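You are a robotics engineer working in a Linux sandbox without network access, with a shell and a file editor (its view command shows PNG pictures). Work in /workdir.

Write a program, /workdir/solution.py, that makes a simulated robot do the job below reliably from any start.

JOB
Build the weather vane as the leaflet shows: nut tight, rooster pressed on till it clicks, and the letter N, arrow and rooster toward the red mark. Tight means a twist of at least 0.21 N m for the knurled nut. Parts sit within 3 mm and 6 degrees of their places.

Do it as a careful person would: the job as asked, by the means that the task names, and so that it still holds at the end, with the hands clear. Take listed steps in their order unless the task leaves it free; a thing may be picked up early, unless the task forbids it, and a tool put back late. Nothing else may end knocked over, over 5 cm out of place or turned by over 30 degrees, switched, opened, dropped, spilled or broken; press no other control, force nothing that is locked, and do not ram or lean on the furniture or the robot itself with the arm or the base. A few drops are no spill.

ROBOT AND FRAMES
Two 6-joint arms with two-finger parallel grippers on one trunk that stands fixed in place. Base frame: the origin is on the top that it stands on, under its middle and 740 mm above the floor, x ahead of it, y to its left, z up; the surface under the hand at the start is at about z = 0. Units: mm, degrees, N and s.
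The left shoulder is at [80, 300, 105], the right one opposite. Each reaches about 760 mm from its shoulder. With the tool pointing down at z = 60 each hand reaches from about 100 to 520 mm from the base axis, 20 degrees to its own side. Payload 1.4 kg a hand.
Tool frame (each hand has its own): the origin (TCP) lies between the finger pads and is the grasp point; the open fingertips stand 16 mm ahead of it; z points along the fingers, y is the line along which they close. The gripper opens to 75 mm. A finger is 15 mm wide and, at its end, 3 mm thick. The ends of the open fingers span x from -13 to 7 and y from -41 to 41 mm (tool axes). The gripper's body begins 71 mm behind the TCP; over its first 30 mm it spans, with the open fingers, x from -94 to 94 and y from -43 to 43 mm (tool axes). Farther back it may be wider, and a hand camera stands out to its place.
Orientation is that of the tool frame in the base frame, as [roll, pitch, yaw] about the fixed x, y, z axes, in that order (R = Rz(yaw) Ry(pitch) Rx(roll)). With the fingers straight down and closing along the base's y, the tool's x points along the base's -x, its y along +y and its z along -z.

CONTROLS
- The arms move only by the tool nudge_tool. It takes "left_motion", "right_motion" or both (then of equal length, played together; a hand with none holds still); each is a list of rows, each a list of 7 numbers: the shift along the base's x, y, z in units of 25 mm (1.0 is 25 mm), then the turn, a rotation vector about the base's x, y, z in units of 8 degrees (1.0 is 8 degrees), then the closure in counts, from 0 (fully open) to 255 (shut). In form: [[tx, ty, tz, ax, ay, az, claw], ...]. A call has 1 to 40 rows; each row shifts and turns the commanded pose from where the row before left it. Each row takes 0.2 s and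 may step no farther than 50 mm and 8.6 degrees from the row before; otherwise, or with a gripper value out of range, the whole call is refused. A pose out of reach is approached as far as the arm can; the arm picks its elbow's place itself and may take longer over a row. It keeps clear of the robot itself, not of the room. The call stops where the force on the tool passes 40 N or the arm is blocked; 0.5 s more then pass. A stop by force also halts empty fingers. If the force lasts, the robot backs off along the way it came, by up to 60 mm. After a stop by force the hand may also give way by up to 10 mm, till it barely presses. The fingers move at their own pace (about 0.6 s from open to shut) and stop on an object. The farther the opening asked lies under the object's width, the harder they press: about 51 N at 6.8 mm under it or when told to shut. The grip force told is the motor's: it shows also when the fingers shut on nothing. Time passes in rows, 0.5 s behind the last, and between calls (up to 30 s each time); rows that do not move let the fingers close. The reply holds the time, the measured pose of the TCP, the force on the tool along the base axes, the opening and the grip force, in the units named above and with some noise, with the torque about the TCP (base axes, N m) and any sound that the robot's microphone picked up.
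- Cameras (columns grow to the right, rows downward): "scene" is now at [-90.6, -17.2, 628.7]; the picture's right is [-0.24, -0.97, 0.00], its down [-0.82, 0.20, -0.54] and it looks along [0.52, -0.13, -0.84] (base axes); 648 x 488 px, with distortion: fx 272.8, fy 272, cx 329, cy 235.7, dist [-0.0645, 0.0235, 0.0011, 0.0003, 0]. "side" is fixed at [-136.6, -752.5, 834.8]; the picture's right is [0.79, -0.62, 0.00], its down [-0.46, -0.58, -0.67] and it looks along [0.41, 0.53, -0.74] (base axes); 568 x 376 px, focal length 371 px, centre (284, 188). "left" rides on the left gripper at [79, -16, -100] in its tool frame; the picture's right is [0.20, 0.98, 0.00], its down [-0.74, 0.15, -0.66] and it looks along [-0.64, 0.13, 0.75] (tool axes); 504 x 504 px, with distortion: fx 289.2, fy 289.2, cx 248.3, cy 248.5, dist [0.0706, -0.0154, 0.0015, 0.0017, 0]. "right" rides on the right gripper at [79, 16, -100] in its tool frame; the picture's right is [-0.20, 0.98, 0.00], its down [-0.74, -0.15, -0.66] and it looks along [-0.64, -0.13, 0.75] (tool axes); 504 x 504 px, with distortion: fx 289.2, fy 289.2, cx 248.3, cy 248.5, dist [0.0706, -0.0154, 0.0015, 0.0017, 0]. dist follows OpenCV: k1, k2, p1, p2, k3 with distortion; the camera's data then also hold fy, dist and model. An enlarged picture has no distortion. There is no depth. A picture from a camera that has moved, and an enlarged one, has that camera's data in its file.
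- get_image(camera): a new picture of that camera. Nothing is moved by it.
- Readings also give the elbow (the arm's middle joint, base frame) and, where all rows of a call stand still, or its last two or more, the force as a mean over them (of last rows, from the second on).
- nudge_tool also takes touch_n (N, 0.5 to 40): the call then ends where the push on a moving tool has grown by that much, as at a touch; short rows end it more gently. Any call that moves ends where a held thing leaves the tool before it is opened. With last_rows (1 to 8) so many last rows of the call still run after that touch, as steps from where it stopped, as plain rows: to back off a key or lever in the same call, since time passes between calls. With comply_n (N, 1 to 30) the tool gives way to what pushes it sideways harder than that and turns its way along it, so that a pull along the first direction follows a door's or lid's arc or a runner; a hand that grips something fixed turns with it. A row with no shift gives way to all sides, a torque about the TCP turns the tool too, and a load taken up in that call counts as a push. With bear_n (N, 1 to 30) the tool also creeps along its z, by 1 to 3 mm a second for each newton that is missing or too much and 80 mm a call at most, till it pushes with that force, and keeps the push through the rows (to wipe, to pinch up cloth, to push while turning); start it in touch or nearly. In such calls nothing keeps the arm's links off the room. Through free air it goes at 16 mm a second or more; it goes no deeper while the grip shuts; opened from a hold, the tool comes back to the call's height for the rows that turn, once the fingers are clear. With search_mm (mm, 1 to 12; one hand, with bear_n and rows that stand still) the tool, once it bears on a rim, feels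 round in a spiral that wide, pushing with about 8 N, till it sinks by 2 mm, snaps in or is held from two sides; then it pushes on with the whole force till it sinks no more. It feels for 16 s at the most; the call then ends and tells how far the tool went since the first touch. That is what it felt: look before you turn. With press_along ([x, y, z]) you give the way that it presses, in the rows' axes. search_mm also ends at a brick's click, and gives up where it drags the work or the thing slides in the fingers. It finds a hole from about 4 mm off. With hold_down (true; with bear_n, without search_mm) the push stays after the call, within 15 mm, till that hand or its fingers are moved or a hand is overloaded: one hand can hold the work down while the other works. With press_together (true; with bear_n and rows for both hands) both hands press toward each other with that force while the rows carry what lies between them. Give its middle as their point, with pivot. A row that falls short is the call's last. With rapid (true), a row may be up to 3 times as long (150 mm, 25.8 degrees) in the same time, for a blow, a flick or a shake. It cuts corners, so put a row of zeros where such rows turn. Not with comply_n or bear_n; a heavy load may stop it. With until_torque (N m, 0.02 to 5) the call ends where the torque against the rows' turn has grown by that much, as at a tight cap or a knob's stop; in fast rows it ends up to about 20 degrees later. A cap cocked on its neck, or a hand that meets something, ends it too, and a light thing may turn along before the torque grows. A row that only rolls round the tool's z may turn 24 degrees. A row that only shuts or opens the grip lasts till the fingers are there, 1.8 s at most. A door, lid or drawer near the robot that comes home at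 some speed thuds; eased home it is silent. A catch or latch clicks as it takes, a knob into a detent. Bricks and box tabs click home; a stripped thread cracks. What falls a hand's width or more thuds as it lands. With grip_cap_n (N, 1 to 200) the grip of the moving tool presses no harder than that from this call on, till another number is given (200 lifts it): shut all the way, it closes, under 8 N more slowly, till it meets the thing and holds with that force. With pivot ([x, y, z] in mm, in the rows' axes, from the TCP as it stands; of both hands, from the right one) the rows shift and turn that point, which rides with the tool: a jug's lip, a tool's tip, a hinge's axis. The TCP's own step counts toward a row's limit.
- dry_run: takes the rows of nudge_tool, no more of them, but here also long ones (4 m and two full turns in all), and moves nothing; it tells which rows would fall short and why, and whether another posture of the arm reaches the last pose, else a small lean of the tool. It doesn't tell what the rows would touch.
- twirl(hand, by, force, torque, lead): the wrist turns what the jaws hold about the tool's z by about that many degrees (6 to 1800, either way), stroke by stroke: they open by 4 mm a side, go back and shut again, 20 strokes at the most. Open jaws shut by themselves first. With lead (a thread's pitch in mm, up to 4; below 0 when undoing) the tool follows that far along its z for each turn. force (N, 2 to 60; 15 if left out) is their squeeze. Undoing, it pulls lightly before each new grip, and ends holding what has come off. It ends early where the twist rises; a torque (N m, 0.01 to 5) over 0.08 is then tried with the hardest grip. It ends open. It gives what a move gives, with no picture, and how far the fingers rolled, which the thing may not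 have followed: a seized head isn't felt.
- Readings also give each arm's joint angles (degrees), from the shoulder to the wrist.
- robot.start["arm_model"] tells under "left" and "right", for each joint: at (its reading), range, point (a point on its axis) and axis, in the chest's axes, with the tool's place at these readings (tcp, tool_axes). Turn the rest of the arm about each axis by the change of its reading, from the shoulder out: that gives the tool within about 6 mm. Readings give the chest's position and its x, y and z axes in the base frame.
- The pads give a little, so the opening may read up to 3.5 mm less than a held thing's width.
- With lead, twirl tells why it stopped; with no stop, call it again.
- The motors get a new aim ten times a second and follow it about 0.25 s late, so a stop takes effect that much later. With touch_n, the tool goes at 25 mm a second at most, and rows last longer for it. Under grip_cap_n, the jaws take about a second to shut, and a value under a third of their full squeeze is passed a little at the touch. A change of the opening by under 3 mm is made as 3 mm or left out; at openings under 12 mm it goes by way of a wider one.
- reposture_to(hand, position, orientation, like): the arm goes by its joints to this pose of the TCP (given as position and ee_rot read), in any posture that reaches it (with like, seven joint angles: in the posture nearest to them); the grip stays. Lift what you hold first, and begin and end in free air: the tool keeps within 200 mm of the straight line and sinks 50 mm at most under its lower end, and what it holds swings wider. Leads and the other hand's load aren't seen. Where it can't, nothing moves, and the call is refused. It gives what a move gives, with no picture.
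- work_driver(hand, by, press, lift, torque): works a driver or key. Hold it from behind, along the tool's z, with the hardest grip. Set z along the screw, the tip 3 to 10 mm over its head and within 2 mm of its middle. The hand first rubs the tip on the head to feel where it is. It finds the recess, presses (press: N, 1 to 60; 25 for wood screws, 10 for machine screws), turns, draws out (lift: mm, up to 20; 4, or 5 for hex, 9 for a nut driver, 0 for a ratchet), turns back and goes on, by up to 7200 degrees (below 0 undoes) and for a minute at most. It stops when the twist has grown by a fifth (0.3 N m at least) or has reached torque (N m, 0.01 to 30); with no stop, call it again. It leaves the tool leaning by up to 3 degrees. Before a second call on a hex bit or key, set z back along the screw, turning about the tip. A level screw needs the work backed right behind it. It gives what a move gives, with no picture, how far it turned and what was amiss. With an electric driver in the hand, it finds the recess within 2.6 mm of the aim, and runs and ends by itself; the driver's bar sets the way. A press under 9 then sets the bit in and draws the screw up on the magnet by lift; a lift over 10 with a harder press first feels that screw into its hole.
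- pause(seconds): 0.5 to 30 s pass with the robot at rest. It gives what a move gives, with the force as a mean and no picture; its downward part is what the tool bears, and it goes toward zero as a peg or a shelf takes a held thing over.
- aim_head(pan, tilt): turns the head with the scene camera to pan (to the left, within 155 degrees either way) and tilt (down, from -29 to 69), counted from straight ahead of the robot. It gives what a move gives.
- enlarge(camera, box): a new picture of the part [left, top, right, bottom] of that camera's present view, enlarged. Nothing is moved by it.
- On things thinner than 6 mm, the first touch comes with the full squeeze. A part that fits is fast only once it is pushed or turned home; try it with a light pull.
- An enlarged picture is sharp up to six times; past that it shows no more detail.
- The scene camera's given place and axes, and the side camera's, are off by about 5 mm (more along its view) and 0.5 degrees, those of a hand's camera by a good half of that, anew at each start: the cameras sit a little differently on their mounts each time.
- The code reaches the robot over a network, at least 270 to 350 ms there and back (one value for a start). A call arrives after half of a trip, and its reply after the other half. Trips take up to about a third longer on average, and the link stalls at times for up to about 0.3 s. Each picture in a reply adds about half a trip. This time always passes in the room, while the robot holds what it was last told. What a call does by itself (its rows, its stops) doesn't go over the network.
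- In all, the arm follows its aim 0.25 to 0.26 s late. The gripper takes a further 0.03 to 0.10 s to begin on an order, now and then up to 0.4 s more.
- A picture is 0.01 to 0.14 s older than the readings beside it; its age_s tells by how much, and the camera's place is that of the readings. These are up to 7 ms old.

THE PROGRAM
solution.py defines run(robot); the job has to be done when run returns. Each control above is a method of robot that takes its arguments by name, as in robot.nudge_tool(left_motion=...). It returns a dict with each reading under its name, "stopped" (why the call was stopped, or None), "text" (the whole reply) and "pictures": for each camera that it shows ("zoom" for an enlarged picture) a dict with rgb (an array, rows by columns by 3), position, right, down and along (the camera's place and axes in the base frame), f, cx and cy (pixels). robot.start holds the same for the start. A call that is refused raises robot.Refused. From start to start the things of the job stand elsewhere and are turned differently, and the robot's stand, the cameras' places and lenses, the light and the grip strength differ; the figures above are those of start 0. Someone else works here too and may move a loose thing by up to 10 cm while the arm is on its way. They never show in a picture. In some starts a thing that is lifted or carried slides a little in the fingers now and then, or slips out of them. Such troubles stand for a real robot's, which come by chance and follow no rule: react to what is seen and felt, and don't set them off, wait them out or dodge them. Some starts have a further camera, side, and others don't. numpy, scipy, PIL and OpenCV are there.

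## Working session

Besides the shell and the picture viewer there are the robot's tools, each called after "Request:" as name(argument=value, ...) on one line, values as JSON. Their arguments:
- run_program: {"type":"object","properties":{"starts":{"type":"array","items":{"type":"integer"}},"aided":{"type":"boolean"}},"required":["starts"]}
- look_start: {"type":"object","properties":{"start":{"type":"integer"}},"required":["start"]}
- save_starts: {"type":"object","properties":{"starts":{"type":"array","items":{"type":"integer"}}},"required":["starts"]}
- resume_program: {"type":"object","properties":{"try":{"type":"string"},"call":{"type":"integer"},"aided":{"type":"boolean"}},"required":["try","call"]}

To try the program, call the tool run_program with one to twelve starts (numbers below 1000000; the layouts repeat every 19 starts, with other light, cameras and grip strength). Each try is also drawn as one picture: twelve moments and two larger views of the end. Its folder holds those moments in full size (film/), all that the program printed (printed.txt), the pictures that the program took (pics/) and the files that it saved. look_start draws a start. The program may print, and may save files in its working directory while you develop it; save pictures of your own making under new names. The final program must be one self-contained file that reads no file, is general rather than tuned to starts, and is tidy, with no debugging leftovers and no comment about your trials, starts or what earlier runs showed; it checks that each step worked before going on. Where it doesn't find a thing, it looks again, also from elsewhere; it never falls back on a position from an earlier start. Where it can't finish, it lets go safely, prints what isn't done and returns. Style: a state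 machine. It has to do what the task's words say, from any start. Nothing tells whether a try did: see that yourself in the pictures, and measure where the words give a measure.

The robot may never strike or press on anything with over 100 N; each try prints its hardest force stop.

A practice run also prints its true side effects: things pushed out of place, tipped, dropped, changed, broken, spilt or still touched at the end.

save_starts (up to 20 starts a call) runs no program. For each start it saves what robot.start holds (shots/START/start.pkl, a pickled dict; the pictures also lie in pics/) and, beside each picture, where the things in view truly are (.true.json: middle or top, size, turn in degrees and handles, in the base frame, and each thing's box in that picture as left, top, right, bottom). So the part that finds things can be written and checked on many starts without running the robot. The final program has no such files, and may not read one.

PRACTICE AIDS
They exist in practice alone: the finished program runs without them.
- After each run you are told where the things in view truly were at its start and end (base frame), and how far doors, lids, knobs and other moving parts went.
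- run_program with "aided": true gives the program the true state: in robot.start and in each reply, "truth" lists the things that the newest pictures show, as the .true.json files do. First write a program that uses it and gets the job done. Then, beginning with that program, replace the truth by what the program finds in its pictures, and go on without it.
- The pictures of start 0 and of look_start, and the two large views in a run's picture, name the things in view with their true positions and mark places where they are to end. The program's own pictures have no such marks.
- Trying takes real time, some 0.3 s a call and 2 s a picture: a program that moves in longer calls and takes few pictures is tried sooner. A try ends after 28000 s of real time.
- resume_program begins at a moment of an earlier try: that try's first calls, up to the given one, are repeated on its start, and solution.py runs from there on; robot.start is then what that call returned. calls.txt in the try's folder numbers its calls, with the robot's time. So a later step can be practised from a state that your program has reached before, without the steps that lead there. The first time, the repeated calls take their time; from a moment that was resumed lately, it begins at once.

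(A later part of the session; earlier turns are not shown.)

```bash
cd /workdir && cat src/s58_search.py src/s59_hunt.py
```

```text
# ---------------------------------------------------------------- looking at things and finding them

IN_SLOT = (0.6, 0.6, 0.5, 1.5, 1.5, 2)
TIPPY = {"arrow": np.array([0, 0, 1, 3, 3, 0])}  # on the table it may rest on its hub alone or sink onto its head
REACH = 680  # from a shoulder
TALL = ("can", "leaflet")  # they seldom show whole, so the best of several pictures counts
OBSTACLES = (*TALL, "stand")
FOLDED, RAISED = (-25, 92, 70, 0, 0), (20, 45, 70, 0, 0)


def park(rig, arm, swing=40, posture=FOLDED):
    """Takes the arm up high at its own side."""
    options = np.array([(-SIDE[arm.hand] * (swing + more), *posture) for more in (0, 15, -15, 30, -30)], float)
    joints = options[np.argmax(np.minimum(rig.space(arm).clearance(options), 38))]
    if np.abs(arm.true_joints() - joints).max() > 8:
        rig.travel(arm, forward(arm.hand, joints), None if arm.load else 75)


def look(rig, camera, doubts, around=None, margin=8, least=ENOUGH):
    """One enlarged picture of some things, each with its doubt; returns those that were seen, the last with the least score."""
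    view = rig.picture(camera, np.vstack([thing.points() for thing in doubts]) if around is None else around, margin)
    last = list(doubts)[-1]
    return [thing for thing, doubt in doubts.items()
            if rig.observe(camera, view, thing, doubt, least if thing is last else ENOUGH)]


def facing(camera, point, yaw, tilt, distance, roll=0):
    """The tool pose at which the hand's camera has a point in good view."""
    where = tool_pose((0, 0, 0), yaw, tilt) @ spin(roll)
    return shift(*point - carry(where @ camera.seat(), unit((0, -0.3, 1)) * distance)) @ where


def bearing_of(vector):
    return np.arctan2(vector[1], vector[0]) / DEG


def go_to_see(rig, arm, points, options, costs, postures=()):
    """Takes a free hand's camera to the cheapest of the options (for facing) that shows the points, if any does."""
    camera = rig.cameras[arm.hand]
    poses = np.array([facing(camera, points.mean(0), *option) for option in options])
    joints = backward(arm.hand, poses)
    space, faces = rig.space(arm, 75, postures), rig.faces(arm)
    best, least = None, np.inf
    for k in np.argsort(costs, kind="stable"):
        if costs[k] < least and joint_room(arm.hand, joints[k]) > 7 and space.clearance(joints[k])[0] > 30:
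            eye = inverse(poses[k] @ camera.seat())
            cost = costs[k] + 4 * hidden(carry(eye, points), carry(eye, faces), 25).mean()
            if cost < least:
                best, least = poses[k], cost
    if best is not None:
        rig.travel(arm, best, 75)
        return camera


def views_of(rig, arm, points, *wishes):
    """Takes a hand's camera to views near the wished ones (yaw from straight out, tilt, distance), one after the other."""
    changes = np.vstack([grid((0, -20, 20, -45, 45), (0, -12, 12, -25, 25, 40), (0, 50, 110, 180), 0),
                         grid((-60, -30, 0, 30, 60), (0, 15, 30), (-60, 0, 60), (-100, 100))])
    for wish in wishes:
        options = changes + (*wish, 0) + (bearing_of(points.mean(0) - SHOULDER[arm.hand]), 0, 0, 0)
        if camera := go_to_see(rig, arm, points, options, norm(changes / (20, 12, 50, 30))):
            yield camera


def close_views(rig, points, *wishes):
    """Views of the points, first by the hand that is better placed for it."""
    for arm in sorted(rig.arms.values(), key=lambda arm: abs(norm(points.mean(0) - SHOULDER[arm.hand]) - 370)):
        park(rig, rig.other(arm))
        yield from views_of(rig, arm, points, *wishes)


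def view_from_above(rig, points):
    return itertools.islice(close_views(rig, points, (0, 10, 330), (0, -25, 300)), 1)


def head_on(rig, point):
    rig.note(rig.robot.aim_head(pan=float(bearing_of(point - rig.cameras["scene"].pose()[:3, 3])), tilt=45))
    return rig.cameras["scene"]


def all_views(rig, things):
    """Cameras on the table: the head's, with the arms at several places so that nothing stays behind them, and the hands'."""
    for aside in (None, (40, FOLDED), (15, RAISED), (85, FOLDED)):
        for arm in rig.arms.values() if aside else ():
            park(rig, arm, *aside)
        for pan in (-15, -60, 35):
            rig.note(rig.robot.aim_head(pan=pan, tilt=58))
            yield rig.cameras["scene"]
        for thing in things if aside else ():
            if thing.lost and thing.hint:
                thing.hint = 0
                yield from view_from_above(rig, thing.points())
    for shoulder, bearing, reach in itertools.product(SHOULDER.values(), (-80, -40, 0, 40, 80), (420, 220)):
        yield from view_from_above(rig, shoulder * (1, 1, 0) + rz(bearing)[:, 0] * reach + circle(60, 20))


def scan(rig, camera, things):
    """Searches one wide picture for things that stand on the table; each find is checked in an enlarged picture."""
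    view, eye = rig.picture(camera), camera.pose()
    maps = colour_maps(view, eye, uncovered(view, eye, rig.faces()))
    for thing in things:
        more = [np.c_[carry(other.anchor, LOOKS[name][:, :3]), LOOKS[name][:, 3:]]
                for name, other in rig.things.items() if other.parent is thing and name in LOOKS]
        free = maps * uncovered(view, eye, rig.faces())
        for score, where in candidates(view, eye, free, PATTERNS[thing.name], np.inf if thing.name in TALL else REACH, more):
            if thing.name in OBSTACLES:
                if score > max(0.7, thing.hint):
                    thing.put(None, where, ON_TABLE)
                    thing.hint = score
                break
            if score > 0.55:
                before = thing.anchor
                thing.put(None, where, ON_TABLE + TIPPY.get(thing.name, 0))
                least = 0.63 if thing.name in PARTS else 0.42 if more and score > 0.75 else 0.5
                if look(rig, camera, {thing: None}, margin=25, least=least):
                    rig.belief.loosen(thing.name, (3, 3, 0.3, 0.1, 0.1, 0.7))
                    rig.fence.admit(thing.pose()[:3, 3])
                    break
                thing.anchor, thing.lost = before, True
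            thing.suspect(where, score)


def search(rig, things, first=()):
    """Looks for lost things, with the first cameras and then from ever more places; obstacles may well be absent."""
    for count, camera in enumerate(itertools.chain(first, all_views(rig, things))):
        scan(rig, camera, [thing for thing in things if thing.lost or thing.name in TALL and count < 6])
        missing = [thing.name for thing in things if (count < 5 if thing.name in OBSTACLES else thing.lost)]
        if not missing:
            return
    raise Trouble("nowhere to be seen: " + ", ".join(missing))


def redness(view, eye, faces, base):
    """How red a picture is where the mark of a base with this pose would be, beside its white letter."""
    points = carry(eye @ base, grid((44, 46), (-14, -12, 12, 14), 14).tolist() + [(x, 0, 14) for x in (70, 72, 74)])
    points = points[view.shows(view.project(points)) & ~hidden(points, faces)]
    if len(points) < 3:
        return np.nan
    red, green, blue = np.log(sample(view.rgb, view.project(points)[None])[0] + 8.0).T
    return np.median(red - 2 * green + blue)


def calibrate(rig):
    """Learns the arms' errors by looking at the base from several sides, and makes sure on which side its red mark is."""
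    base, north = rig.things["base"], 0
    for arm in rig.arms.values():
        mounted, seen = False, 0
        park(rig, rig.other(arm))
        wishes = rig.random.normal([(0, 15, 260), (-55, 15, 230), (0, 45, 220), (55, 15, 230), (0, -10, 230)], (4, 2, 6))
        for camera in views_of(rig, arm, carry(base.pose(), circle(40, 20)), *wishes):
            mounted = mounted or rig.calibrate_camera(arm)
            view = rig.picture(camera, base.points(), 15 if seen else 50)
            if rig.observe(camera, view, base, least=0.5):
                seen += 1
                eye = inverse(camera.pose())
                here, there = (redness(view, eye, carry(eye, rig.faces()), base.pose() @ spin(turn)) for turn in (0, 180))
                north += np.nan_to_num(here - there)
        if seen < 2:
            raise Trouble(f"the {arm.hand} hand's camera did not find the base")
    if north < 0:
        base.pass_to(None, spin(180))


# ---------------------------------------------------------------- finding a part that has fallen or been moved

GROUNDS = ("base", "holder", "stand")  # flat things on which a part may come to lie
LYING = np.array([2, 2, 3, 3, 3, 3])


def grounds_at(rig, points):
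    """The base or the holder, if these points are on it or next to it."""
    return [thing for thing in map(rig.things.get, GROUNDS[:2]) if thing.solids()[0].distance(points).min() < 25]


def open_pixels(rig, view, eye):
    """Which pixels of a picture may show a lost part."""
    return uncovered(view, eye, rig.faces(*(rig.things[name] for name in GROUNDS)))


def blots(rig, camera, part, near, tried):
    """Places within reach where a picture shows the part's colour and nothing is known to be, each with its worth."""
    view, eye, base = rig.picture(camera), camera.pose(), SHAPES["base"].faces
    alike = base if part.colour == COPPER else base[base[..., 2].max(1) > 15]
    free = open_pixels(rig, view, eye) & uncovered(view, eye, carry(rig.things["base"].pose(), alike))
    free = cv2.erode(free, np.ones((5, 5), np.uint8))
    spots = grid(range(-100, 750, 4), range(-900, 900, 4), 12)
    maps, bare = colour_maps(view, eye, free), uncovered(view, eye, rig.faces())
    shown = read(view, eye, (maps > 0) * free, spots, part.colour) * (shoulder_distance(spots) < REACH + 60)
    shown *= outside(STAND + rig.things["leaflet"].solids() + rig.things["can"].solids(), spots)
    density, off_table = (cv2.GaussianBlur(values.reshape(-1, 450).astype(np.float32), (0, 0), blur).ravel() for values, blur in
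                          ((shown, part.size / 10), (read(view, eye, (maps < 0) * bare, spots, TABLE), 15)))
    worth = np.minimum(density * 4, 0.5) + density / 4 - norm((spots - near)[:, :2]) / 1000 - 2 * np.maximum(off_table - 0.25, 0)
    worth[density < 0.02] = -np.inf
    for spot in tried:
        worth[norm(spots - spot) < part.size + 10] -= 0.4
    while worth.max() > -1:
        close = norm(spots - spots[worth.argmax()]) < 1.5 * part.size + 15
        yield worth.max(), np.average(spots[close], 0, shown[close] + 1e-6)
        worth[close] = -np.inf


class Site:
    """Pictures of the place where a part seems to lie, sampled at the cells of a box so that many poses can be tried."""

    def __init__(self, part, spot):
        self.part, self.shape, self.sights = part, SHAPES[part.name], []
        self.cell, self.spot = np.clip(part.size / 11, 2, 4.5), np.r_[spot[:2], 0]
        self.reach, self.rise = int((24 + 0.55 * part.size) / self.cell), int(32 / self.cell)
        self.points = self.shape.hull(3)
        self.middle = (self.points.min(0) + self.points.max(0)) / 2
        self.marks = self.middle + part.size * np.diag([not self.shape.round, not self.shape.round, 1])
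        self.span = int(norm(self.points - self.middle).max() / self.cell) + 3
        self.extent = self.spot + circle(self.reach * self.cell + part.size, 15)
        self.sparse, stride = copy.copy(self.shape), len(self.shape.sharp) // 120 + 1
        self.sparse.sharp, self.sparse.smooth = self.shape.sharp[::stride], self.shape.smooth[::stride]

    def add(self, view, eye, faces, free):
        """Notes for each cell and each of twelve directions how much this picture looks like an edge of the part there."""
        side = np.arange(-self.reach - self.span, self.reach + self.span + 1)
        cells = grid(np.arange(-3, 2 * self.span + self.rise), side, side)[:, ::-1] * self.cell + self.spot
        wide = np.ones((2 * int(0.6 * self.cell * view.focal[0] / norm(eye[:3, 3] - self.spot)) + 1,) * 2, np.uint8)
        colour = cv2.dilate(colour_maps(view, eye, free)[self.part.colour], wide, iterations=2)
        maps = [(cv2.dilate(response * free, wide) * (0.75 + 0.25 * colour) - 0.25) * free for response in view.responses(1)]
        volume = (read(view, eye, np.array(maps), cells, slice(None)) * 100).astype(np.int8).reshape(12, -1, len(side), len(side))
        windows = np.lib.stride_tricks.sliding_window_view(volume, (self.rise, *[2 * self.reach + 1] * 2), (1, 2, 3))
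        self.sights.append((view, inverse(eye), carry(inverse(eye), faces), windows))

    def best_place(self, rot):
        """The score and the pose of the part's best place when it is turned like this."""
        where, total = pose(rot, self.spot - np.r_[(rot @ self.middle)[:2], (self.points @ rot[2]).min()]), 0
        for _, eye, _, windows in self.sights:
            points, normals, _, _ = self.sparse.outline_from(inverse(eye @ where)[:3, 3])
            x, y = (eye[:2, :3] @ rot) @ normals.T
            cells = np.round((carry(where, points) - self.spot) / self.cell).astype(int) + (self.span, self.span, 3)
            total += windows[(np.round(np.arctan2(y, x) / DEG / 15).astype(int) % 12, *cells.T[::-1])].sum(0, np.int16)
        z, y, x = np.unravel_index(total.argmax(), total.shape)
        return total.max(), shift(*np.array([x - self.reach, y - self.reach, z]) * self.cell) @ where

    def guesses(self, random):
        """Likely poses, the best first: turns are drawn, mostly near the natural rests, and then near the best so far."""
        rests = np.array([rest[:3, :3] for rest in self.part.rests + [np.eye(4)]])
        rots, found = rz(random.uniform(0, 360, 1500)) @ rests[random.integers(len(rests), size=1500)], []
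        spread = random.choice((3, 12, 25, 80), (1500, 1))
        for count, repeats, step in ((100, 7, 7), (40, 10, 3), (8, 0, 0)):
            rots = Rotation.from_rotvec(random.normal(size=(len(rots), 3)) * spread * DEG).as_matrix() @ rots
            ranked, found = sorted(found + [self.best_place(rot) for rot in rots], key=lambda entry: -entry[0]), []
            marks = np.zeros((0, 3, 3))
            for score, where in ranked:
                if len(found) < count and (norm(marks - carry(where, self.marks)).max(1) > 2.5 * self.cell).all():
                    found.append((score, where))
                    marks = np.vstack([marks, [carry(where, self.marks)]])
            rots, spread = np.repeat([where[:3, :3] for _, where in found], repeats, 0), step
        return [where for _, where in found]

    def fit(self, where):
        """The evidence for a pose in all the pictures, the share of its edges that are found, and the refined pose."""
        covariance, matches = np.diag(np.square([self.cell] * 3 + [4, 4, 4])), []
        for view, eye, faces, _ in self.sights:
            turn = np.kron(np.eye(2), eye[:3, :3])
            mine, noise = turn @ covariance @ turn.T, np.diag(np.square([1, 1, 1, 0.5, 0.5, 0.5]))
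            matches.append(match := Match(view, self.shape, eye @ where, mine + noise, faces))
            where = moved(where, turn.T @ mine @ np.linalg.solve(mine + noise, difference(match.pose, eye @ where)))
            gain = mine @ np.linalg.solve(np.eye(6) + match.information @ (mine + noise), match.information)
            covariance = turn.T @ (mine - gain @ mine) @ turn
        found, counts = np.array([(match.found, match.count) for match in matches]).T
        return (found - 0.5) @ counts, found @ counts / (counts.sum() + 10), where

    def best(self, random):
        """The share of edges found, and the pose, for the way of lying that has the most evidence."""
        return max((self.fit(where) for where in self.guesses(random)), key=lambda fit: fit[0])[1:]


def views_all_round(rig, site):
    """Cameras on a site from several sides; near a shoulder a hand can only look back at it, or the head has to."""
    distance = 170 + site.part.size
    wishes = (0, 0, distance + 20), *grid((-55, 55), 20, distance), *grid((-70, 70), -35, distance)
    yield from close_views(rig, site.extent, *wishes)
    for arm in rig.arms.values():
        park(rig, arm)
    yield head_on(rig, site.spot)


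def make_sure(rig, part, spot):
    """Looks closely from several sides at a spot; if the part lies there, its pose is known afterwards."""
    thing, site, found = rig.things[part.name], Site(part, spot), 0
    thing.forget()
    thing.suspect(shift(*spot) @ part.rests[0], 1)
    for camera in itertools.islice(views_all_round(rig, site), 3):
        view = rig.picture(camera, site.extent, 0)
        for ground in grounds_at(rig, site.extent):
            rig.observe(camera, view, ground, LOOSE.get(ground.name))
        site.add(view, camera.pose(), rig.faces(), open_pixels(rig, view, camera.pose()))
        if len(site.sights) > 1:
            found, where = site.best(rig.random)
            if found < 0.5:
                break
    if found > 0.6:
        thing.put(None, where, LYING)
        if look(rig, camera, {thing: None}, margin=20) or not rig.in_view(camera, thing):
            lies_flat(rig, part)
            rig.fence.admit(where[:3, 3])
            return True
    thing.forget()
    return False


def lies_flat(rig, part):
    """A part that seems to lie on the table in one of its natural ways is taken to do so exactly."""
    thing = rig.things[part.name]
    where = thing.pose()
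    if thing.points()[:, 2].min() < 3.5:
        ups = np.array([(rest @ symmetry)[2, :3] for rest in part.rests for symmetry in part.symmetries])
        up = where[:3, :3] @ ups[np.argmax(ups @ where[2, :3])]
        flat = up[2] > np.cos(3 * DEG) and not (thing.shape.sphere and abs(where[2, 2]) < 0.9)
        if flat:
            middle = thing.points().mean(0)
            where = shift(*middle) @ pose(from_rotvec(np.cross(up, UP) / DEG)) @ shift(*-middle) @ where
        where = shift(z=-carry(where, thing.shape.hull(2))[:, 2].min()) @ where
        rig.belief.learn(thing.pose, where, np.diag([0, 0, 4, flat, flat, 0]))


def hunt(rig, part, near, first):
    """Finds a part that was lost near a place, with the first cameras and then from ever more places."""
    tried, near = [], near * (1, 1, 0)
    rig.things[part.name].forget()
    for count, camera in enumerate(itertools.chain(first, view_from_above(rig, near + circle(90, 10)), all_views(rig, []))):
        for worth, spot in [*itertools.islice(blots(rig, camera, part, near, tried), 2)]:
            if worth > 0.5 - count / 25:
                tried.append(spot)
                if make_sure(rig, part, spot):
                    return
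    raise Trouble(f"the {part.name} is nowhere to be seen")
```

```bash
cd /workdir && cat src/s70_job.py
```

```text
# ---------------------------------------------------------------- the job

DITHER = np.array([(0, 0), (0, 0), (1.5, 0), (-1.5, 0), (0, 1.5), (0, -1.5)])
MOST_TRIES = 14  # for one step of the leaflet; then the part is put away
MOST_REPAIRS = 5  # of steps that had been done


class Job:
    """The state machine: each state does one step, checks it, and returns the next state."""

    def __init__(self, robot):
        self.rig, self.todo = Rig(robot), list(PARTS.values())
        self.home = self.survey  # where to go on after a setback
        self.tries, self.shunned, self.hitches, self.repairs = 0, [], 0, 0
        self.leg = self.origin = self.cameras = self.spot = None
        for name, slot in SLOTS.items():
            self.rig.things[name].put(self.rig.things["holder"], slot, IN_SLOT, PARTS[name].entry)

    def run(self, state):
        while state:
            try:
                state = state()
            except (Trouble, self.rig.robot.Refused) as trouble:
                print(f"{state.__name__}: {trouble}")
                self.tries += 1
                state = None if state in (self.give_up, self.finish) else self.recover

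    @property
    def part(self):
        return self.todo[0]

    @property
    def thing(self):
        return self.rig.things[self.part.name]

    def goal(self):
        """The part's place; the arrow may go on at any heading."""
        part = self.part
        turns = {turn: abs(wrap(turn)) / 180 for turn in ANY_TURN} if part.name == "arrow" else dict.fromkeys(part.same, 0)
        return Berth(self.rig.things[part.host], part.seat, part.entry, turns, True)

    def way(self):
        return Way(self.rig, self.part, self.shunned)

    def seated(self, part):
        thing = self.rig.things[part.name]
        if thing.parent is not self.rig.things[part.host]:
            return False
        if part.name == "rooster":
            return self.rig.clicked
        off = inverse(part.seat) @ thing.relative()
        aside, above = 5 if part.host == "mast" else 3, 6 if part.name == "nut" else 3
        return norm(off[:2, 3]) < aside and off[2, 3] < above and lean(off) < 6

    def begin_step(self):
        self.tries, self.shunned, self.leg, self.home = 0, [], None, self.choose

    def remember_place(self):
        """Notes where the part at hand is, in case it gets lost."""
        thing = self.thing
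        self.spot = thing.pose()[:3, 3]
        self.origin = None if isinstance(thing.parent, Arm) else Berth(thing.parent, thing.relative(), thing.entry, {0: 0})

    def wake(self):
        for arm in self.rig.arms.values():
            yaw = bearing_of(arm.read[:3, 3] - SHOULDER[arm.hand])
            raised = tool_pose((*arm.read[:2, 3] - 20 * rz(yaw)[:2, 0], 270), yaw, 35)
            self.rig.glide(arm, shift(z=20) @ arm.pose(), raised)
        return self.survey

    def survey(self):
        search(self.rig, [self.rig.things[name] for name in PATTERNS])
        calibrate(self.rig)
        self.begin_step()
        return self.choose

    def choose(self):
        """Decides what the part at hand needs next."""
        if self.tries > MOST_TRIES or self.repairs > MOST_REPAIRS:
            return self.give_up
        if not self.thing.known():
            return self.find
        if self.seated(self.part):
            return {"nut": self.tighten, "rooster": self.point}.get(self.part.name, self.review)
        self.tries += 1
        arrow_on = self.rig.things["arrow"].parent is self.rig.things["mast"] and self.part.name != "arrow"
        return self.offer_arrow if arrow_on and not isinstance(self.thing.parent, Arm) else self.pick

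    def find(self):
        """Looks for a lost part in the berths near where it was lost, and then all over the table."""
        rig, thing, holder = self.rig, self.thing, self.rig.things["holder"]
        leg = self.leg or Leg()
        cameras = [rig.cameras[leg.arm.hand]] if leg.arm else []
        berths = [(berth, turn) for berth, turn in ((leg.berth, leg.turn), (self.origin, 0))
                  if berth and berth.host and norm((berth.pose()[:3, 3] - self.spot)[:2]) < 30]
        if thing.parent is holder:
            holder.lost, holder.hint = True, 1
            search(rig, [holder], cameras)
        for berth, turn in berths:
            berth.receive(thing, turn)
            if confirm(rig, thing, []):
                return self.choose
        hunt(rig, self.part, self.spot, cameras)
        return self.choose

    def offer_arrow(self):
        """Turns the arrow to where the part can best be brought to its place."""
        arrow, least, best = self.rig.things["arrow"], np.inf, 0
        anchor, way = arrow.anchor, self.way()
        for turn in sorted(range(-180, 180, 15), key=abs):
            arrow.anchor, effort = anchor @ spin(turn), (turn != 0) * 0.5 + abs(turn) / 200
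            if (cost := way.first_leg(self.goal(), least - effort).cost + effort) < least:
                least, best = cost, turn
        arrow.anchor = anchor
        swing(self.rig, heading_on_base(self.rig, arrow) + best, 3.5)
        return self.pick

    def pick(self):
        rig, thing = self.rig, self.thing
        in_hand = isinstance(thing.parent, Arm)
        self.remember_place()
        if not (leg := self.way().next_leg(self.goal())):
            if thing.parent is None:
                return self.shove
            thing.lost = not in_hand
            raise Trouble(f"no hand can bring the {thing.name} to its place")
        self.leg = leg
        if not in_hand:
            park(rig, rig.other(leg.arm))
        reach_for(rig, thing, self.leg)
        take(rig, thing, self.leg)
        self.hitches = 0
        return self.carry

    def shove(self):
        """Pushes a part that no hand can take toward open ground, and looks for it there."""
        rig = self.rig
        if not (plan := plan_shove(rig, self.thing)):
            self.thing.forget()
            raise Trouble(f"no hand can get at the {self.part.name}")
        self.leg, push = plan
        arm = self.leg.arm
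        park(rig, rig.other(arm))
        reach_for(rig, self.thing, self.leg)
        self.spot = self.thing.points().mean(0) + push
        self.thing.forget()
        rig.glide(arm, shift(*push) @ arm.pose(), mm=5, touch_n=20)
        rig.glide(arm, arm.pose() @ STANDOFF, mm=10)
        return self.choose

    def carry(self):
        """Takes the part over its berth or, where this hold does not serve for that, over a resting place."""
        rig, arm = self.rig, self.leg.arm
        wanted = [self.leg.berth] if self.hitches < 2 and self.tries <= MOST_TRIES else []
        berths = itertools.chain(wanted, resting_places(rig, self.part), lying_places(rig, self.part))
        if self.hitches > 4 or not look_at_load(rig, arm) or not self.hitches and at_fingertips(self.leg):
            return self.put_down
        if not (leg := plan_placing(rig, self.leg, berths)):
            return self.put_down
        self.leg = leg
        park(rig, rig.other(arm))
        rig.travel(arm, goal_of(self.leg, self.leg.berth.entry + HOVER))
        if self.leg.berth.aloft:
            return self.choose
        self.cameras = watch(rig, self.leg) if self.leg.berth.host else [rig.cameras[arm.hand]]
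        return self.insert if self.leg.berth.host else self.set_down

    def put_down(self):
        """A part that hangs askew, or that this hold takes nowhere, is put down where it is, to be taken anew."""
        self.shunned.append(self.leg)
        self.spot = self.thing.pose()[:3, 3]
        put_down(self.rig, self.leg.arm)
        return self.choose

    def set_down(self):
        look_at_load(self.rig, self.leg.arm)
        self.rig.settle(self.leg.arm, goal_of(self.leg, 6))
        lower(self.rig, self.leg)
        return self.release

    def insert(self):
        """Lines the part up and lowers it until it is seen to have gone in."""
        rig, leg, berth = self.rig, self.leg, self.leg.berth
        clicks = berth.host.name == "arrow"
        rig.clicked &= not clicks
        for aside in near_side(leg) + DITHER:
            line_up(rig, leg, self.cameras, berth.entry + 4, aside)
            lower(rig, leg, aside)
            inspect(rig, leg, self.cameras)
            if clicks and rig.clicked or norm(offset(leg)[:2]) < 5 and offset(leg)[2] < berth.deep_enough(leg.hold):
                return self.click if clicks else self.release
            rig.relax(leg.arm)
            lift_clear(rig, leg.arm, berth, 7)
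        raise Trouble(f"the {self.part.name} does not go in")

    def click(self):
        press(self.rig, self.leg.arm)
        if not self.rig.clicked:
            raise Trouble("the rooster did not click")
        return self.release

    def release(self):
        self.spot, self.home = self.thing.pose()[:3, 3], self.check
        let_go(self.rig, self.leg)
        return self.check

    def check(self):
        self.home = self.choose
        if not confirm(self.rig, self.thing, self.cameras):
            self.thing.forget()
            raise Trouble(f"the {self.thing.name} is not where it was put")
        return self.choose

    def tighten(self):
        tighten(self.rig)
        return self.review

    def point(self):
        """Turns the arrow to the red mark, and makes sure that it stays there when the hands have left."""
        arrow = self.thing.parent
        self.thing.put(arrow, self.part.seat, np.full(6, 0.4), self.part.entry)
        swing(self.rig, 0, 1.8)
        self.finish()
        if not confirm(self.rig, arrow, []) or abs(heading_on_base(self.rig, arrow)) > 3.2:
            raise Trouble("the arrow does not point to the red mark")
        return self.review

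    def review(self):
        """After a thud, and at the end: a letter that no longer stands on the cross is put back before anything else."""
        rig = self.rig
        if rig.thudded or len(self.todo) == 1:
            self.finish()
            for letter in borne(rig, rig.things["cross"]):
                if not (there := confirm(rig, letter, [])) or not self.seated(PARTS[letter.name]):
                    self.todo.insert(0, PARTS[letter.name])
                    self.begin_step()
                    self.remember_place()
                    self.repairs += 1
                    if not there:
                        letter.forget()
                    raise Trouble(f"the {letter.name} has come off its seat")
            rig.thudded = False
        self.todo.pop(0)
        self.begin_step()
        return self.choose if self.todo else self.finish

    def finish(self):
        for arm in self.rig.arms.values():
            park(self.rig, arm)

    def recover(self):
        """Gets the arms out of any push, and goes on with what they still hold."""
        if self.tries > MOST_TRIES + 4:
            return self.give_up
        for arm in self.rig.arms.values():
            if arm.load and not arm.holding():
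                self.spot = arm.load.pose()[:3, 3]
                arm.load.forget()
                arm.load = None
            self.rig.relax(arm)
        if not self.leg:
            return self.home
        self.shunned.append(self.leg)
        self.hitches += 1
        if not self.leg.arm.load:
            return self.home
        if self.rig.clicked and self.part.name == "rooster":
            return self.release
        for berth in filter(None, (self.origin, self.leg.berth)):
            lift_clear(self.rig, self.leg.arm, berth)
        return self.carry

    def give_up(self):
        print("Not done:", ", ".join(part.name for part in self.todo))
        for arm in self.rig.arms.values():
            if arm.load:
                put_down(self.rig, arm)
        return self.finish


def run(robot):
    job = Job(robot)
    job.run(job.wake)
```

```bash
cd /workdir && cat src/s32_detect.py src/s65_turn.py
```

```text
# ---------------------------------------------------------------- searching a picture by colours

def probes(colour, weight, points, frame=np.eye(4)):
    """Points of a thing that should show a colour or, with a negative weight, should not."""
    points = carry(frame, np.reshape(points, (-1, 3)))
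    return np.c_[points, np.full(len(points), colour), np.full(len(points), weight / len(points))]


def circle(radius, z, count=8, start=0):
    return rz(start + np.arange(count) * 360 / count)[..., 0] * radius + z * UP


def grid(*axes):
    return np.stack(np.meshgrid(*axes, indexing="ij"), -1).reshape(-1, len(axes)).astype(float)


class Pattern:
    """How a thing on the table is known by its colours: one point that must match, the turns to try, more points."""

    def __init__(self, colour, point, turns, spacing, *more):
        self.colour, self.point, self.turns, self.spacing, self.probes = colour, np.array(point), turns, spacing, np.vstack(more)


def round_pattern(colour, radius, z, clear):
    return Pattern(colour, (0, 0, z), [0], 2, probes(colour, 2, circle(0.65 * radius, z)),
                   probes(colour, -1, circle(clear, z, 12)), probes(TABLE, 0.7, circle(clear + 5, z, 12)))


PATTERNS = {
    "base": Pattern(BLACK, (0, 0, 35), range(0, 360, 5), 4, probes(BLACK, 1, circle(27, 19)),
                    probes(RED, 1, [(47, 12, 14), (47, -12, 14), (68, 0, 14)]),
                    probes(WOOD, 2, grid((-76, -55, -25, 0, 25, 55, 76), (-58, 58), 14)),
                    probes(WOOD, -1, np.vstack([grid((-70, 0, 70), (-80, 80), 7), grid((-98, 98), (-50, 0, 50), 7)]))),
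    "holder": Pattern(WOOD, (0, 0, 10), range(0, 360, 4), 6, probes(WOOD, 2, grid((-115, -60, 0, 60, 115), (-68, 0, 68), 10)),
                      probes(WOOD, -2, np.vstack([grid((-140, 140), (-50, 0, 50), 5), grid((-90, -30, 30, 90), -90, 5)]))),
    "can": Pattern(GREEN, (0, 0, 100), range(0, 360, 10), 15, probes(GREEN, 2, grid((-85, 0, 85), 0, (10, 70, 140))),
                   probes(GREEN, 1, grid((-40, 0, 40), (-60, 60), 10)), probes(TABLE, 2, grid((-110, -60, 0, 60, 110), -105, 0)),
                   probes(GREEN, 1, [(-150, 0, 85), (-190, 0, 120), (-230, 0, 165), (20, 0, 285), (130, 0, 150)]),
                   probes(GREEN, -1, [(150, 0, 10), (-150, 0, 10), (-110, 0, 240)])),
    "leaflet": Pattern(WOOD, carry(SHEET, (-150, 212, 0)), range(-180, 0, 2), 5,
                       probes(WOOD, 3, [(-182, 218, 0), (-140, 215, 0), (82, 225, 0), (111, 258, 0), (31, 172, 0), (2, 141, 0),
                                        (102, 58, 0), (142, 58, 0), (102, 32, 0), (142, 32, 0), (-39, 20, 0)], SHEET),
                       probes(WOOD, -3, np.vstack([grid((-100, 30, 70, 180), 45, 0),
                                                   grid((-195, -110, -40, 45, 125), 240, 0)]), SHEET)),
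    "stand": Pattern(WOOD, (0, 0, 10), range(0, 180, 15), 4, probes(WOOD, 2, grid((-27, 0, 27), (-22, 22), 10)),
                     probes(WOOD, -2, circle(56, 5)), probes(COPPER, -1, circle(15, 10)), probes(TABLE, 1, circle(60, 0))),
    "cross": Pattern(BLACK, (0, 0, 12), range(0, 90, 3), 3, probes(BLACK, 2, circle(85, 9, 4)),
                     probes(BLACK, 1, [circle(r, 4, 4) for r in (30, 50, 65)]),
                     probes(BLACK, -2, [circle(r, 4, 4, 45) for r in (45, 85)])),
    "arrow": Pattern(BLACK, (0, 0, 24), range(0, 360, 3), 3, probes(BLACK, 2, grid((-95, -75, -45, 40, 65, 98, 110), 0, 24)),
                     probes(BLACK, 1, grid((-108, -85, 0), 0, (11, 38))), probes(BLACK, -0.5, grid((75, 125), 0, (8, 41))),
                     probes(BLACK, -2, grid((-100, -45, 45, 70, 125), (-30, 30), 24))),
    "large ball": round_pattern(COPPER, 30, 25, 42), "small ball": round_pattern(COPPER, 20, 16, 27),
    "sleeve": round_pattern(BLACK, 14, 12, 30), "nut": round_pattern(BRASS, 15, 7, 26)}
LOOKS = {"rooster": probes(COPPER, 1, [(-10, 0, 42), (5, 0, 36), (22, 0, 59), (-25, 0, 62)]),
         **{name: probes(BRASS, 0.5, grid(0, 0, (10, 29))) for name in LETTER_OUTLINES}}


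def uncovered(view, eye, faces):
    """Which pixels show none of these faces; the nearest ones are the camera's own housing."""
    free = view.valid.copy()
    corners = carry(inverse(eye), faces)
    for triangle in view.project(corners[corners[..., 2].min(1) > 25]):
        cv2.fillConvexPoly(free, np.clip(triangle, -9999, 9999).astype(np.int32), 0)
    return free


def colour_maps(view, eye, free):
    """For each colour, how much each pixel speaks for (1) or against (-1) it; the table's colour counts as neutral."""
    def above(value, limit, soft):
        return np.clip((value - limit) / soft, -1, 1)

    spots = carry(inverse(eye), grid(np.arange(50, 600, 10), np.arange(-600, 500, 10), 0))
    spots = view.project(spots[spots[:, 2] > 20])
    x, y = spots[view.shows(spots)].astype(int).T
    table = view.rgb[y, x][free[y, x] > 0]
    table = table if len(table) > 50 else view.rgb.reshape(-1, 3)
    bright = table[table.sum(1, dtype=int) >= np.percentile(table.sum(1, dtype=int), 30)]
    if (bright.max(1) < 250).mean() > 0.05:
        bright = bright[bright.max(1) < 250]
    tone = np.log((cv2.GaussianBlur(view.rgb.astype(np.float32), (0, 0), 0.6) + 8) / (np.median(bright, 0) + 8))
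    light, red, yellow = tone.mean(-1), tone[..., 0] - tone[..., 1], tone[..., 1] - tone[..., 2]
    maps = np.zeros((TABLE + 1,) + free.shape, np.float32)
    maps[BLACK] = np.minimum(above(-light, 0.6, 0.25), above(-np.abs(red), -0.2, 0.08))
    maps[COPPER] = np.minimum(above(red, 0.23, 0.08), above(yellow, 0.15, 0.1))
    maps[BRASS] = np.minimum(above(yellow - np.maximum(red, 0), 0.2, 0.08), above(red, -0.2, 0.05))
    maps[WOOD] = np.minimum(above(red + yellow, 0.18, 0.1), above(red, 0.03, 0.05))
    maps[RED] = above(red - yellow, 0.28, 0.1)
    maps[GREEN] = np.minimum(above(-red, 0.25, 0.1), above(-light, 0.2, 0.2))
    maps[TABLE] = np.minimum(above(light, -0.5, 0.2), above(-np.hypot(red, yellow), -0.2, 0.06))
    maps[STEEL] = np.minimum(above(np.abs(light - cv2.blur(light, (15, 15))), 0.08, 0.04), maps[TABLE])
    return maps


def read(view, eye, maps, points, colours):
    """What the colour maps say at these points."""
    seen = carry(inverse(eye), points)
    pixels = view.project(seen)
    inside = view.shows(pixels, 1) & (seen[..., 2] > 20)
    x, y = np.moveaxis(np.where(inside[..., None], pixels + 0.5, 0).astype(int), -1, 0)
    return maps[colours, y, x] * inside


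def shoulder_distance(spots):
    return np.min([norm(spots - shoulder) for shoulder in SHOULDER.values()], 0)


def outside(solids, spots):
    return np.min([solid.distance(spots) for solid in solids], 0) > 5


def candidates(view, eye, maps, pattern, reach, more=(), count=3):
    """The best places on the table for a pattern, with more probes if any, as (score, pose); a full match scores 1."""
    spots = grid(range(-100, 950, pattern.spacing), range(-950, 950, pattern.spacing), pattern.point[2])
    spots = spots[(read(view, eye, maps, spots, pattern.colour) > 0.1) & (shoulder_distance(spots) < reach)]
    spots = spots[outside(STAND, spots)]
    if not len(spots):
        return []
    points, colours, weights = np.split(np.vstack([pattern.probes, *more]), (3, 4), 1)
    scores = np.array([read(view, eye, maps, spots[:, None] + (points - pattern.point) @ rz(turn).T, colours[:, 0].astype(int))
                       @ weights[:, 0] for turn in pattern.turns]) / np.abs(weights).sum()
    found = []
    while len(found) < count and scores.max() > 0.25:
        best = np.argwhere(scores > scores.max() - 1e-3)
        turn, spot = best[len(best) // 2]
        rot = rz(pattern.turns[turn])
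        found.append((float(scores[turn, spot]), pose(rot, spots[spot] - rot @ pattern.point)))
        scores[:, norm(spots - spots[spot]) < 35] = 0
    return found


# ---------------------------------------------------------------- tightening the nut

NUT_SEAT, NUT_PITCH = 135.7, 1.25
NUT_HOLDS = holds("nut", heights(9), [0], range(14, 54, 4), [12], 30.7, 14, 30)
TIGHT = 0.38  # N m beyond the arm's friction


def heading_on_base(rig, thing):
    return heading(inverse(rig.things["base"].pose()) @ thing.pose())


def plan_strokes(rig):
    """The arm, the hold and the ends of the longest arc through which a hand can turn the nut."""
    mast, turns = rig.things["mast"], np.arange(0, 360, 5)
    solids = rig.solids(mast, rig.things["nut"], rig.things["small ball"])
    best, most = None, 0
    for arm, hold in itertools.product(rig.arms.values(), NUT_HOLDS):
        low, high = (about(mast.pose() @ shift(z=z), turns, hold.tool) for z in (NUT_SEAT, NUT_SEAT + 8))
        clear = Space(arm.hand, round(hold.opening), solids).clearance(backward(arm.hand, low))
        good = (np.minimum(arm.room(low), arm.room(high)) > 5) & (clear > 8)
        length = -5
        for k in range(2 * len(turns)):
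            length = length + 5 if good[k % len(turns)] else -5
            if length >= 40 and (worth := min(length, 130) - 40 * hold.cost) > most:
                spare = max(length - 110, 0) / 2
                best, most = (arm, hold, 5 * k - spare, 5 * k - length + spare), worth
    if best is None:
        raise Trouble("no hand can turn the nut")
    return best


class Wrench:
    """A hand that turns the nut clockwise, stroke by stroke, from the first angle to the last."""

    def __init__(self, rig):
        self.rig, self.nut, self.mast = rig, rig.things["nut"], rig.things["mast"]
        self.arm, self.hold, self.first, self.last = plan_strokes(rig)
        self.friction = [0.05]

    def height(self):
        return self.nut.relative()[2, 3]

    def arc(self, *angles):
        return about(self.mast.pose() @ shift(z=self.height()), np.linspace(angles[0], angles[-1], 16), self.hold.tool)

    def angle(self):
        middle = (self.first + self.last) / 2
        return middle + wrap(heading(inverse(self.mast.pose()) @ self.arm.pose() @ inverse(self.hold.tool)) - middle)

    def look(self):
        self.rig.unsettle(self.mast)
        self.nut.put(self.mast, shift(z=self.height()), (0.4, 0.4, 1.5, 1, 1, 1), MAST_TIP - NUT_SEAT)
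        doubts = {self.mast: None, self.rig.things["small ball"]: None, self.nut: ASKEW}
        return self.nut in look(self.rig, self.rig.cameras[self.arm.hand], doubts, self.nut.points(), 30)

    def come(self):
        middle = (self.first + self.last) / 2
        park(self.rig, self.rig.other(self.arm))
        self.rig.travel(self.arm, self.arc(middle)[0] @ shift(z=-35), self.hold.opening)
        if not self.look():
            self.nut.lost = True
            raise Trouble("the nut is not to be seen on the mast")
        self.rig.glide(self.arm, self.arc(middle)[0], mm=10)

    def open_at(self, angle):
        self.rig.grip(self.arm, self.hold.opening)
        self.rig.glide(self.arm, *self.arc(self.angle(), angle), mm=30, degrees=8)

    def shut(self, force):
        self.rig.grip(self.arm, 0, grip_cap_n=force)
        if abs(self.arm.gap - self.hold.width + 1) > 4:
            self.rig.grip(self.arm, self.hold.opening)
            raise Trouble("the fingers missed the nut")

    def stroke(self, sink):
        """One light stroke that bears down a little; tells whether the nut resisted."""
        self.shut(30)
        poses = [shift(z=-sink * min(k / 5, 1)) @ where for k, where in enumerate(self.arc(self.first, self.last))]
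        stopped = self.rig.push(self.arm, *poses, degrees=7, until_torque=0.15)["stopped"]
        self.nut.anchor = shift(z=NUT_PITCH * (self.angle() - self.first) / 360) @ self.nut.anchor
        if not stopped:
            self.friction.append(self.arm.torque[2])
        return bool(stopped)

    def pull(self):
        """Turns on in small steps with the hardest grip; returns the greatest twist that the nut took."""
        self.rig.settle(self.arm, self.arc(self.first)[0], 1)
        self.shut(200)
        friction, most = max(np.median(self.friction), 0), 0
        for angle in np.arange(self.first - 3, self.last, -3):
            self.rig.play(self.arm, [self.arm.reading_for(self.arc(angle)[0])] * 3)
            most = max(most, self.arm.torque[2] - friction)
            if most > TIGHT or self.arm.torque[2] - friction < most - 0.12:
                break
        self.rig.relax(self.arm)
        return most

    def square_up(self):
        """Eases the whole vane back through the play of the mast in its socket, until the cross lies square to the base."""
        rig, cross = self.rig, self.rig.things["cross"]
        doubts = {self.mast.parent: None, cross: SWUNG / 3, **dict.fromkeys(borne(rig, cross))}
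        for _ in range(4):
            rig.belief.loosen("mast", SWUNG / 4)
            for camera in (head_on(rig, cross.pose()[:3, 3]), rig.cameras[self.arm.hand]):
                look(rig, camera, doubts)
            if abs(off := heading_on_base(rig, cross)) < 0.7:
                return
            rig.settle(self.arm, self.arc(self.angle())[0])
            self.shut(30)
            rig.push(self.arm, *self.arc(self.angle(), self.angle() - np.clip(off, -6, 6)), degrees=1)
            self.mast.anchor = self.mast.anchor @ spin(-off)
            rig.grip(self.arm, self.hold.opening)

    def leave(self):
        self.rig.glide(self.arm, self.arm.pose() @ shift(z=-35), mm=10)


def tighten(rig):
    wrench, pulls = Wrench(rig), [0]
    wrench.come()
    resisted = False
    for turned in np.arange(0, 12 * 360, wrench.first - wrench.last):
        wrench.open_at(wrench.first)
        if resisted or turned % 500 < wrench.first - wrench.last:
            wrench.look()
        if resisted and wrench.height() < NUT_SEAT + 1.8:
            pulls.append(wrench.pull())
        else:
            resisted = wrench.stroke(2.5 if wrench.height() > PARTS["nut"].seat[2, 3] - 1 else 0.8)
        if tight := max(pulls) > (TIGHT if len(pulls) < 4 else 0.27):
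            break
    wrench.open_at((wrench.first + wrench.last) / 2)
    wrench.square_up()
    wrench.leave()
    if not tight:
        raise Trouble("the nut does not come tight")


# ---------------------------------------------------------------- pressing the rooster on and turning the arrow

def press(rig, arm):
    """Presses the held part straight down, ever harder, until it clicks; the joints' aims lead so that it stays upright."""
    start, force = backward(arm.hand, arm.aim), 0
    lead = give(arm.hand, start, arm.load.relative()[:3, 3])
    while not rig.clicked and force < 30 and joint_room(arm.hand, start + lead * force) > -3:
        rig.play(arm, [forward(arm.hand, start + lead * (force + more)) for more in (0.75, 1.5, 1.5, 1.5)])
        force += 1.5


@functools.lru_cache
def prods(way):
    """Tool poses, in the arrow's frame, at which the shut fingertips touch one of its fins to turn it this way (1 or -1)."""
    solids = SHAPES["arrow"].solids + [solid.at(PARTS["rooster"].seat) for solid in SHAPES["rooster"].solids]
    balls, found = hand_balls("right", 0), []
    for x, slant, tilt in grid((-88, 102), range(-90, 91, 30), (25, 35, 45, 57, 70)):
        tool = tool_pose((x, 0, 21), 90 * way * np.sign(x) + slant, tilt) @ shift(z=-14)
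        tools = about(np.eye(4), -way * np.arange(0, 12, 0.2), tool)
        centres = place_balls(tools[:, :3, 3], tools[:, :3, :3], balls)[..., :3]
        apart = np.min([solid.distance(centres) for solid in solids], 0) - balls[:, 3]
        touch = np.argmax(apart.min(1) > 0)
        if touch and apart[touch, balls[:, 2] < -40].min() > 6:
            found.append(tools[touch])
    return np.array(found)


def plan_swing(rig, angle):
    """The arm and the tool poses of the push that turns the arrow farthest toward this angle."""
    arrow, way = rig.things["arrow"], np.sign(angle)
    turning = [thing for thing in rig.things.values() if arrow in thing.bearers()]
    angles = np.r_[-12 * way, -6 * way, np.linspace(0, angle, int(abs(angle) / 6) + 2)]
    where, still = arrow.pose(), rig.solids(*turning)
    rooms = [still + [solid.at(where @ spin(turn) @ inverse(where)) for thing in turning for solid in thing.solids()]
             for turn in angles[2:]]
    poses = about(where, angles, prods(way)[:, None])
    best, most = (None, None), 0
    for arm in rig.arms.values():
        slack = np.minimum.accumulate(arm.room(poses), 1)[:, 2:]
        bounds = np.where(slack > 4, np.abs(angles[2:]) + np.minimum(slack, 20), 0)
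        for k in np.argsort(-bounds.max(1)):
            if bounds[k].max() <= most:
                break
            joints, clear = backward(arm.hand, poses[k]), np.inf
            for n in np.flatnonzero(bounds[k]):
                clear = min(clear, Space(arm.hand, 0, still).clearance(joints[n + 2])[0],
                            3 * Space(arm.hand, 0, rooms[n]).clearance(joints[n])[0])
                if clear < 12:
                    break
                if n and (worth := bounds[k, n] - max(30 - clear, 0)) > most:
                    best, most = (arm, poses[k, :n + 3]), worth
    return best


def swing(rig, wanted, slack):
    """Turns the arrow on its pin until its heading on the base is the wanted one."""
    arrow = rig.things["arrow"]
    for _ in range(10):
        off = wrap(wanted - heading_on_base(rig, arrow))
        if abs(off) < slack:
            return
        arm, poses = plan_swing(rig, off)
        if arm is None:
            arm, poses = plan_swing(rig, off - 360 * np.sign(off))
        if arm is None:
            raise Trouble("no hand reaches the arrow")
        park(rig, rig.other(arm))
        tools = inverse(arrow.pose()) @ poses
        rig.travel(arm, poses[0], 0)
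        look(rig, rig.cameras[arm.hand], around(rig, arrow.parent, arrow, SWUNG), arrow.points())
        before = arrow.pose()
        rig.settle(arm, before @ tools[1], 1)
        rig.push(arm, *before @ tools[2:], mm=6, degrees=3.5)
        turned = heading(inverse(before) @ arm.pose() @ inverse(tools[2]))
        arrow.put(arrow.parent, arrow.relative() @ spin(turned), (0.5, 0.5, 0.3, 1, 1, 4), arrow.entry)
        rig.unsettle(arrow.parent)
        rig.glide(arm, about(arrow.pose(), [-10 * np.sign(turned)], inverse(arrow.pose()) @ arm.pose())[0], mm=10)
        if not confirm(rig, arrow, [rig.cameras[arm.hand]]):
            raise Trouble("the arrow is not to be seen on the mast")
    raise Trouble("the arrow does not stay at its heading")
```

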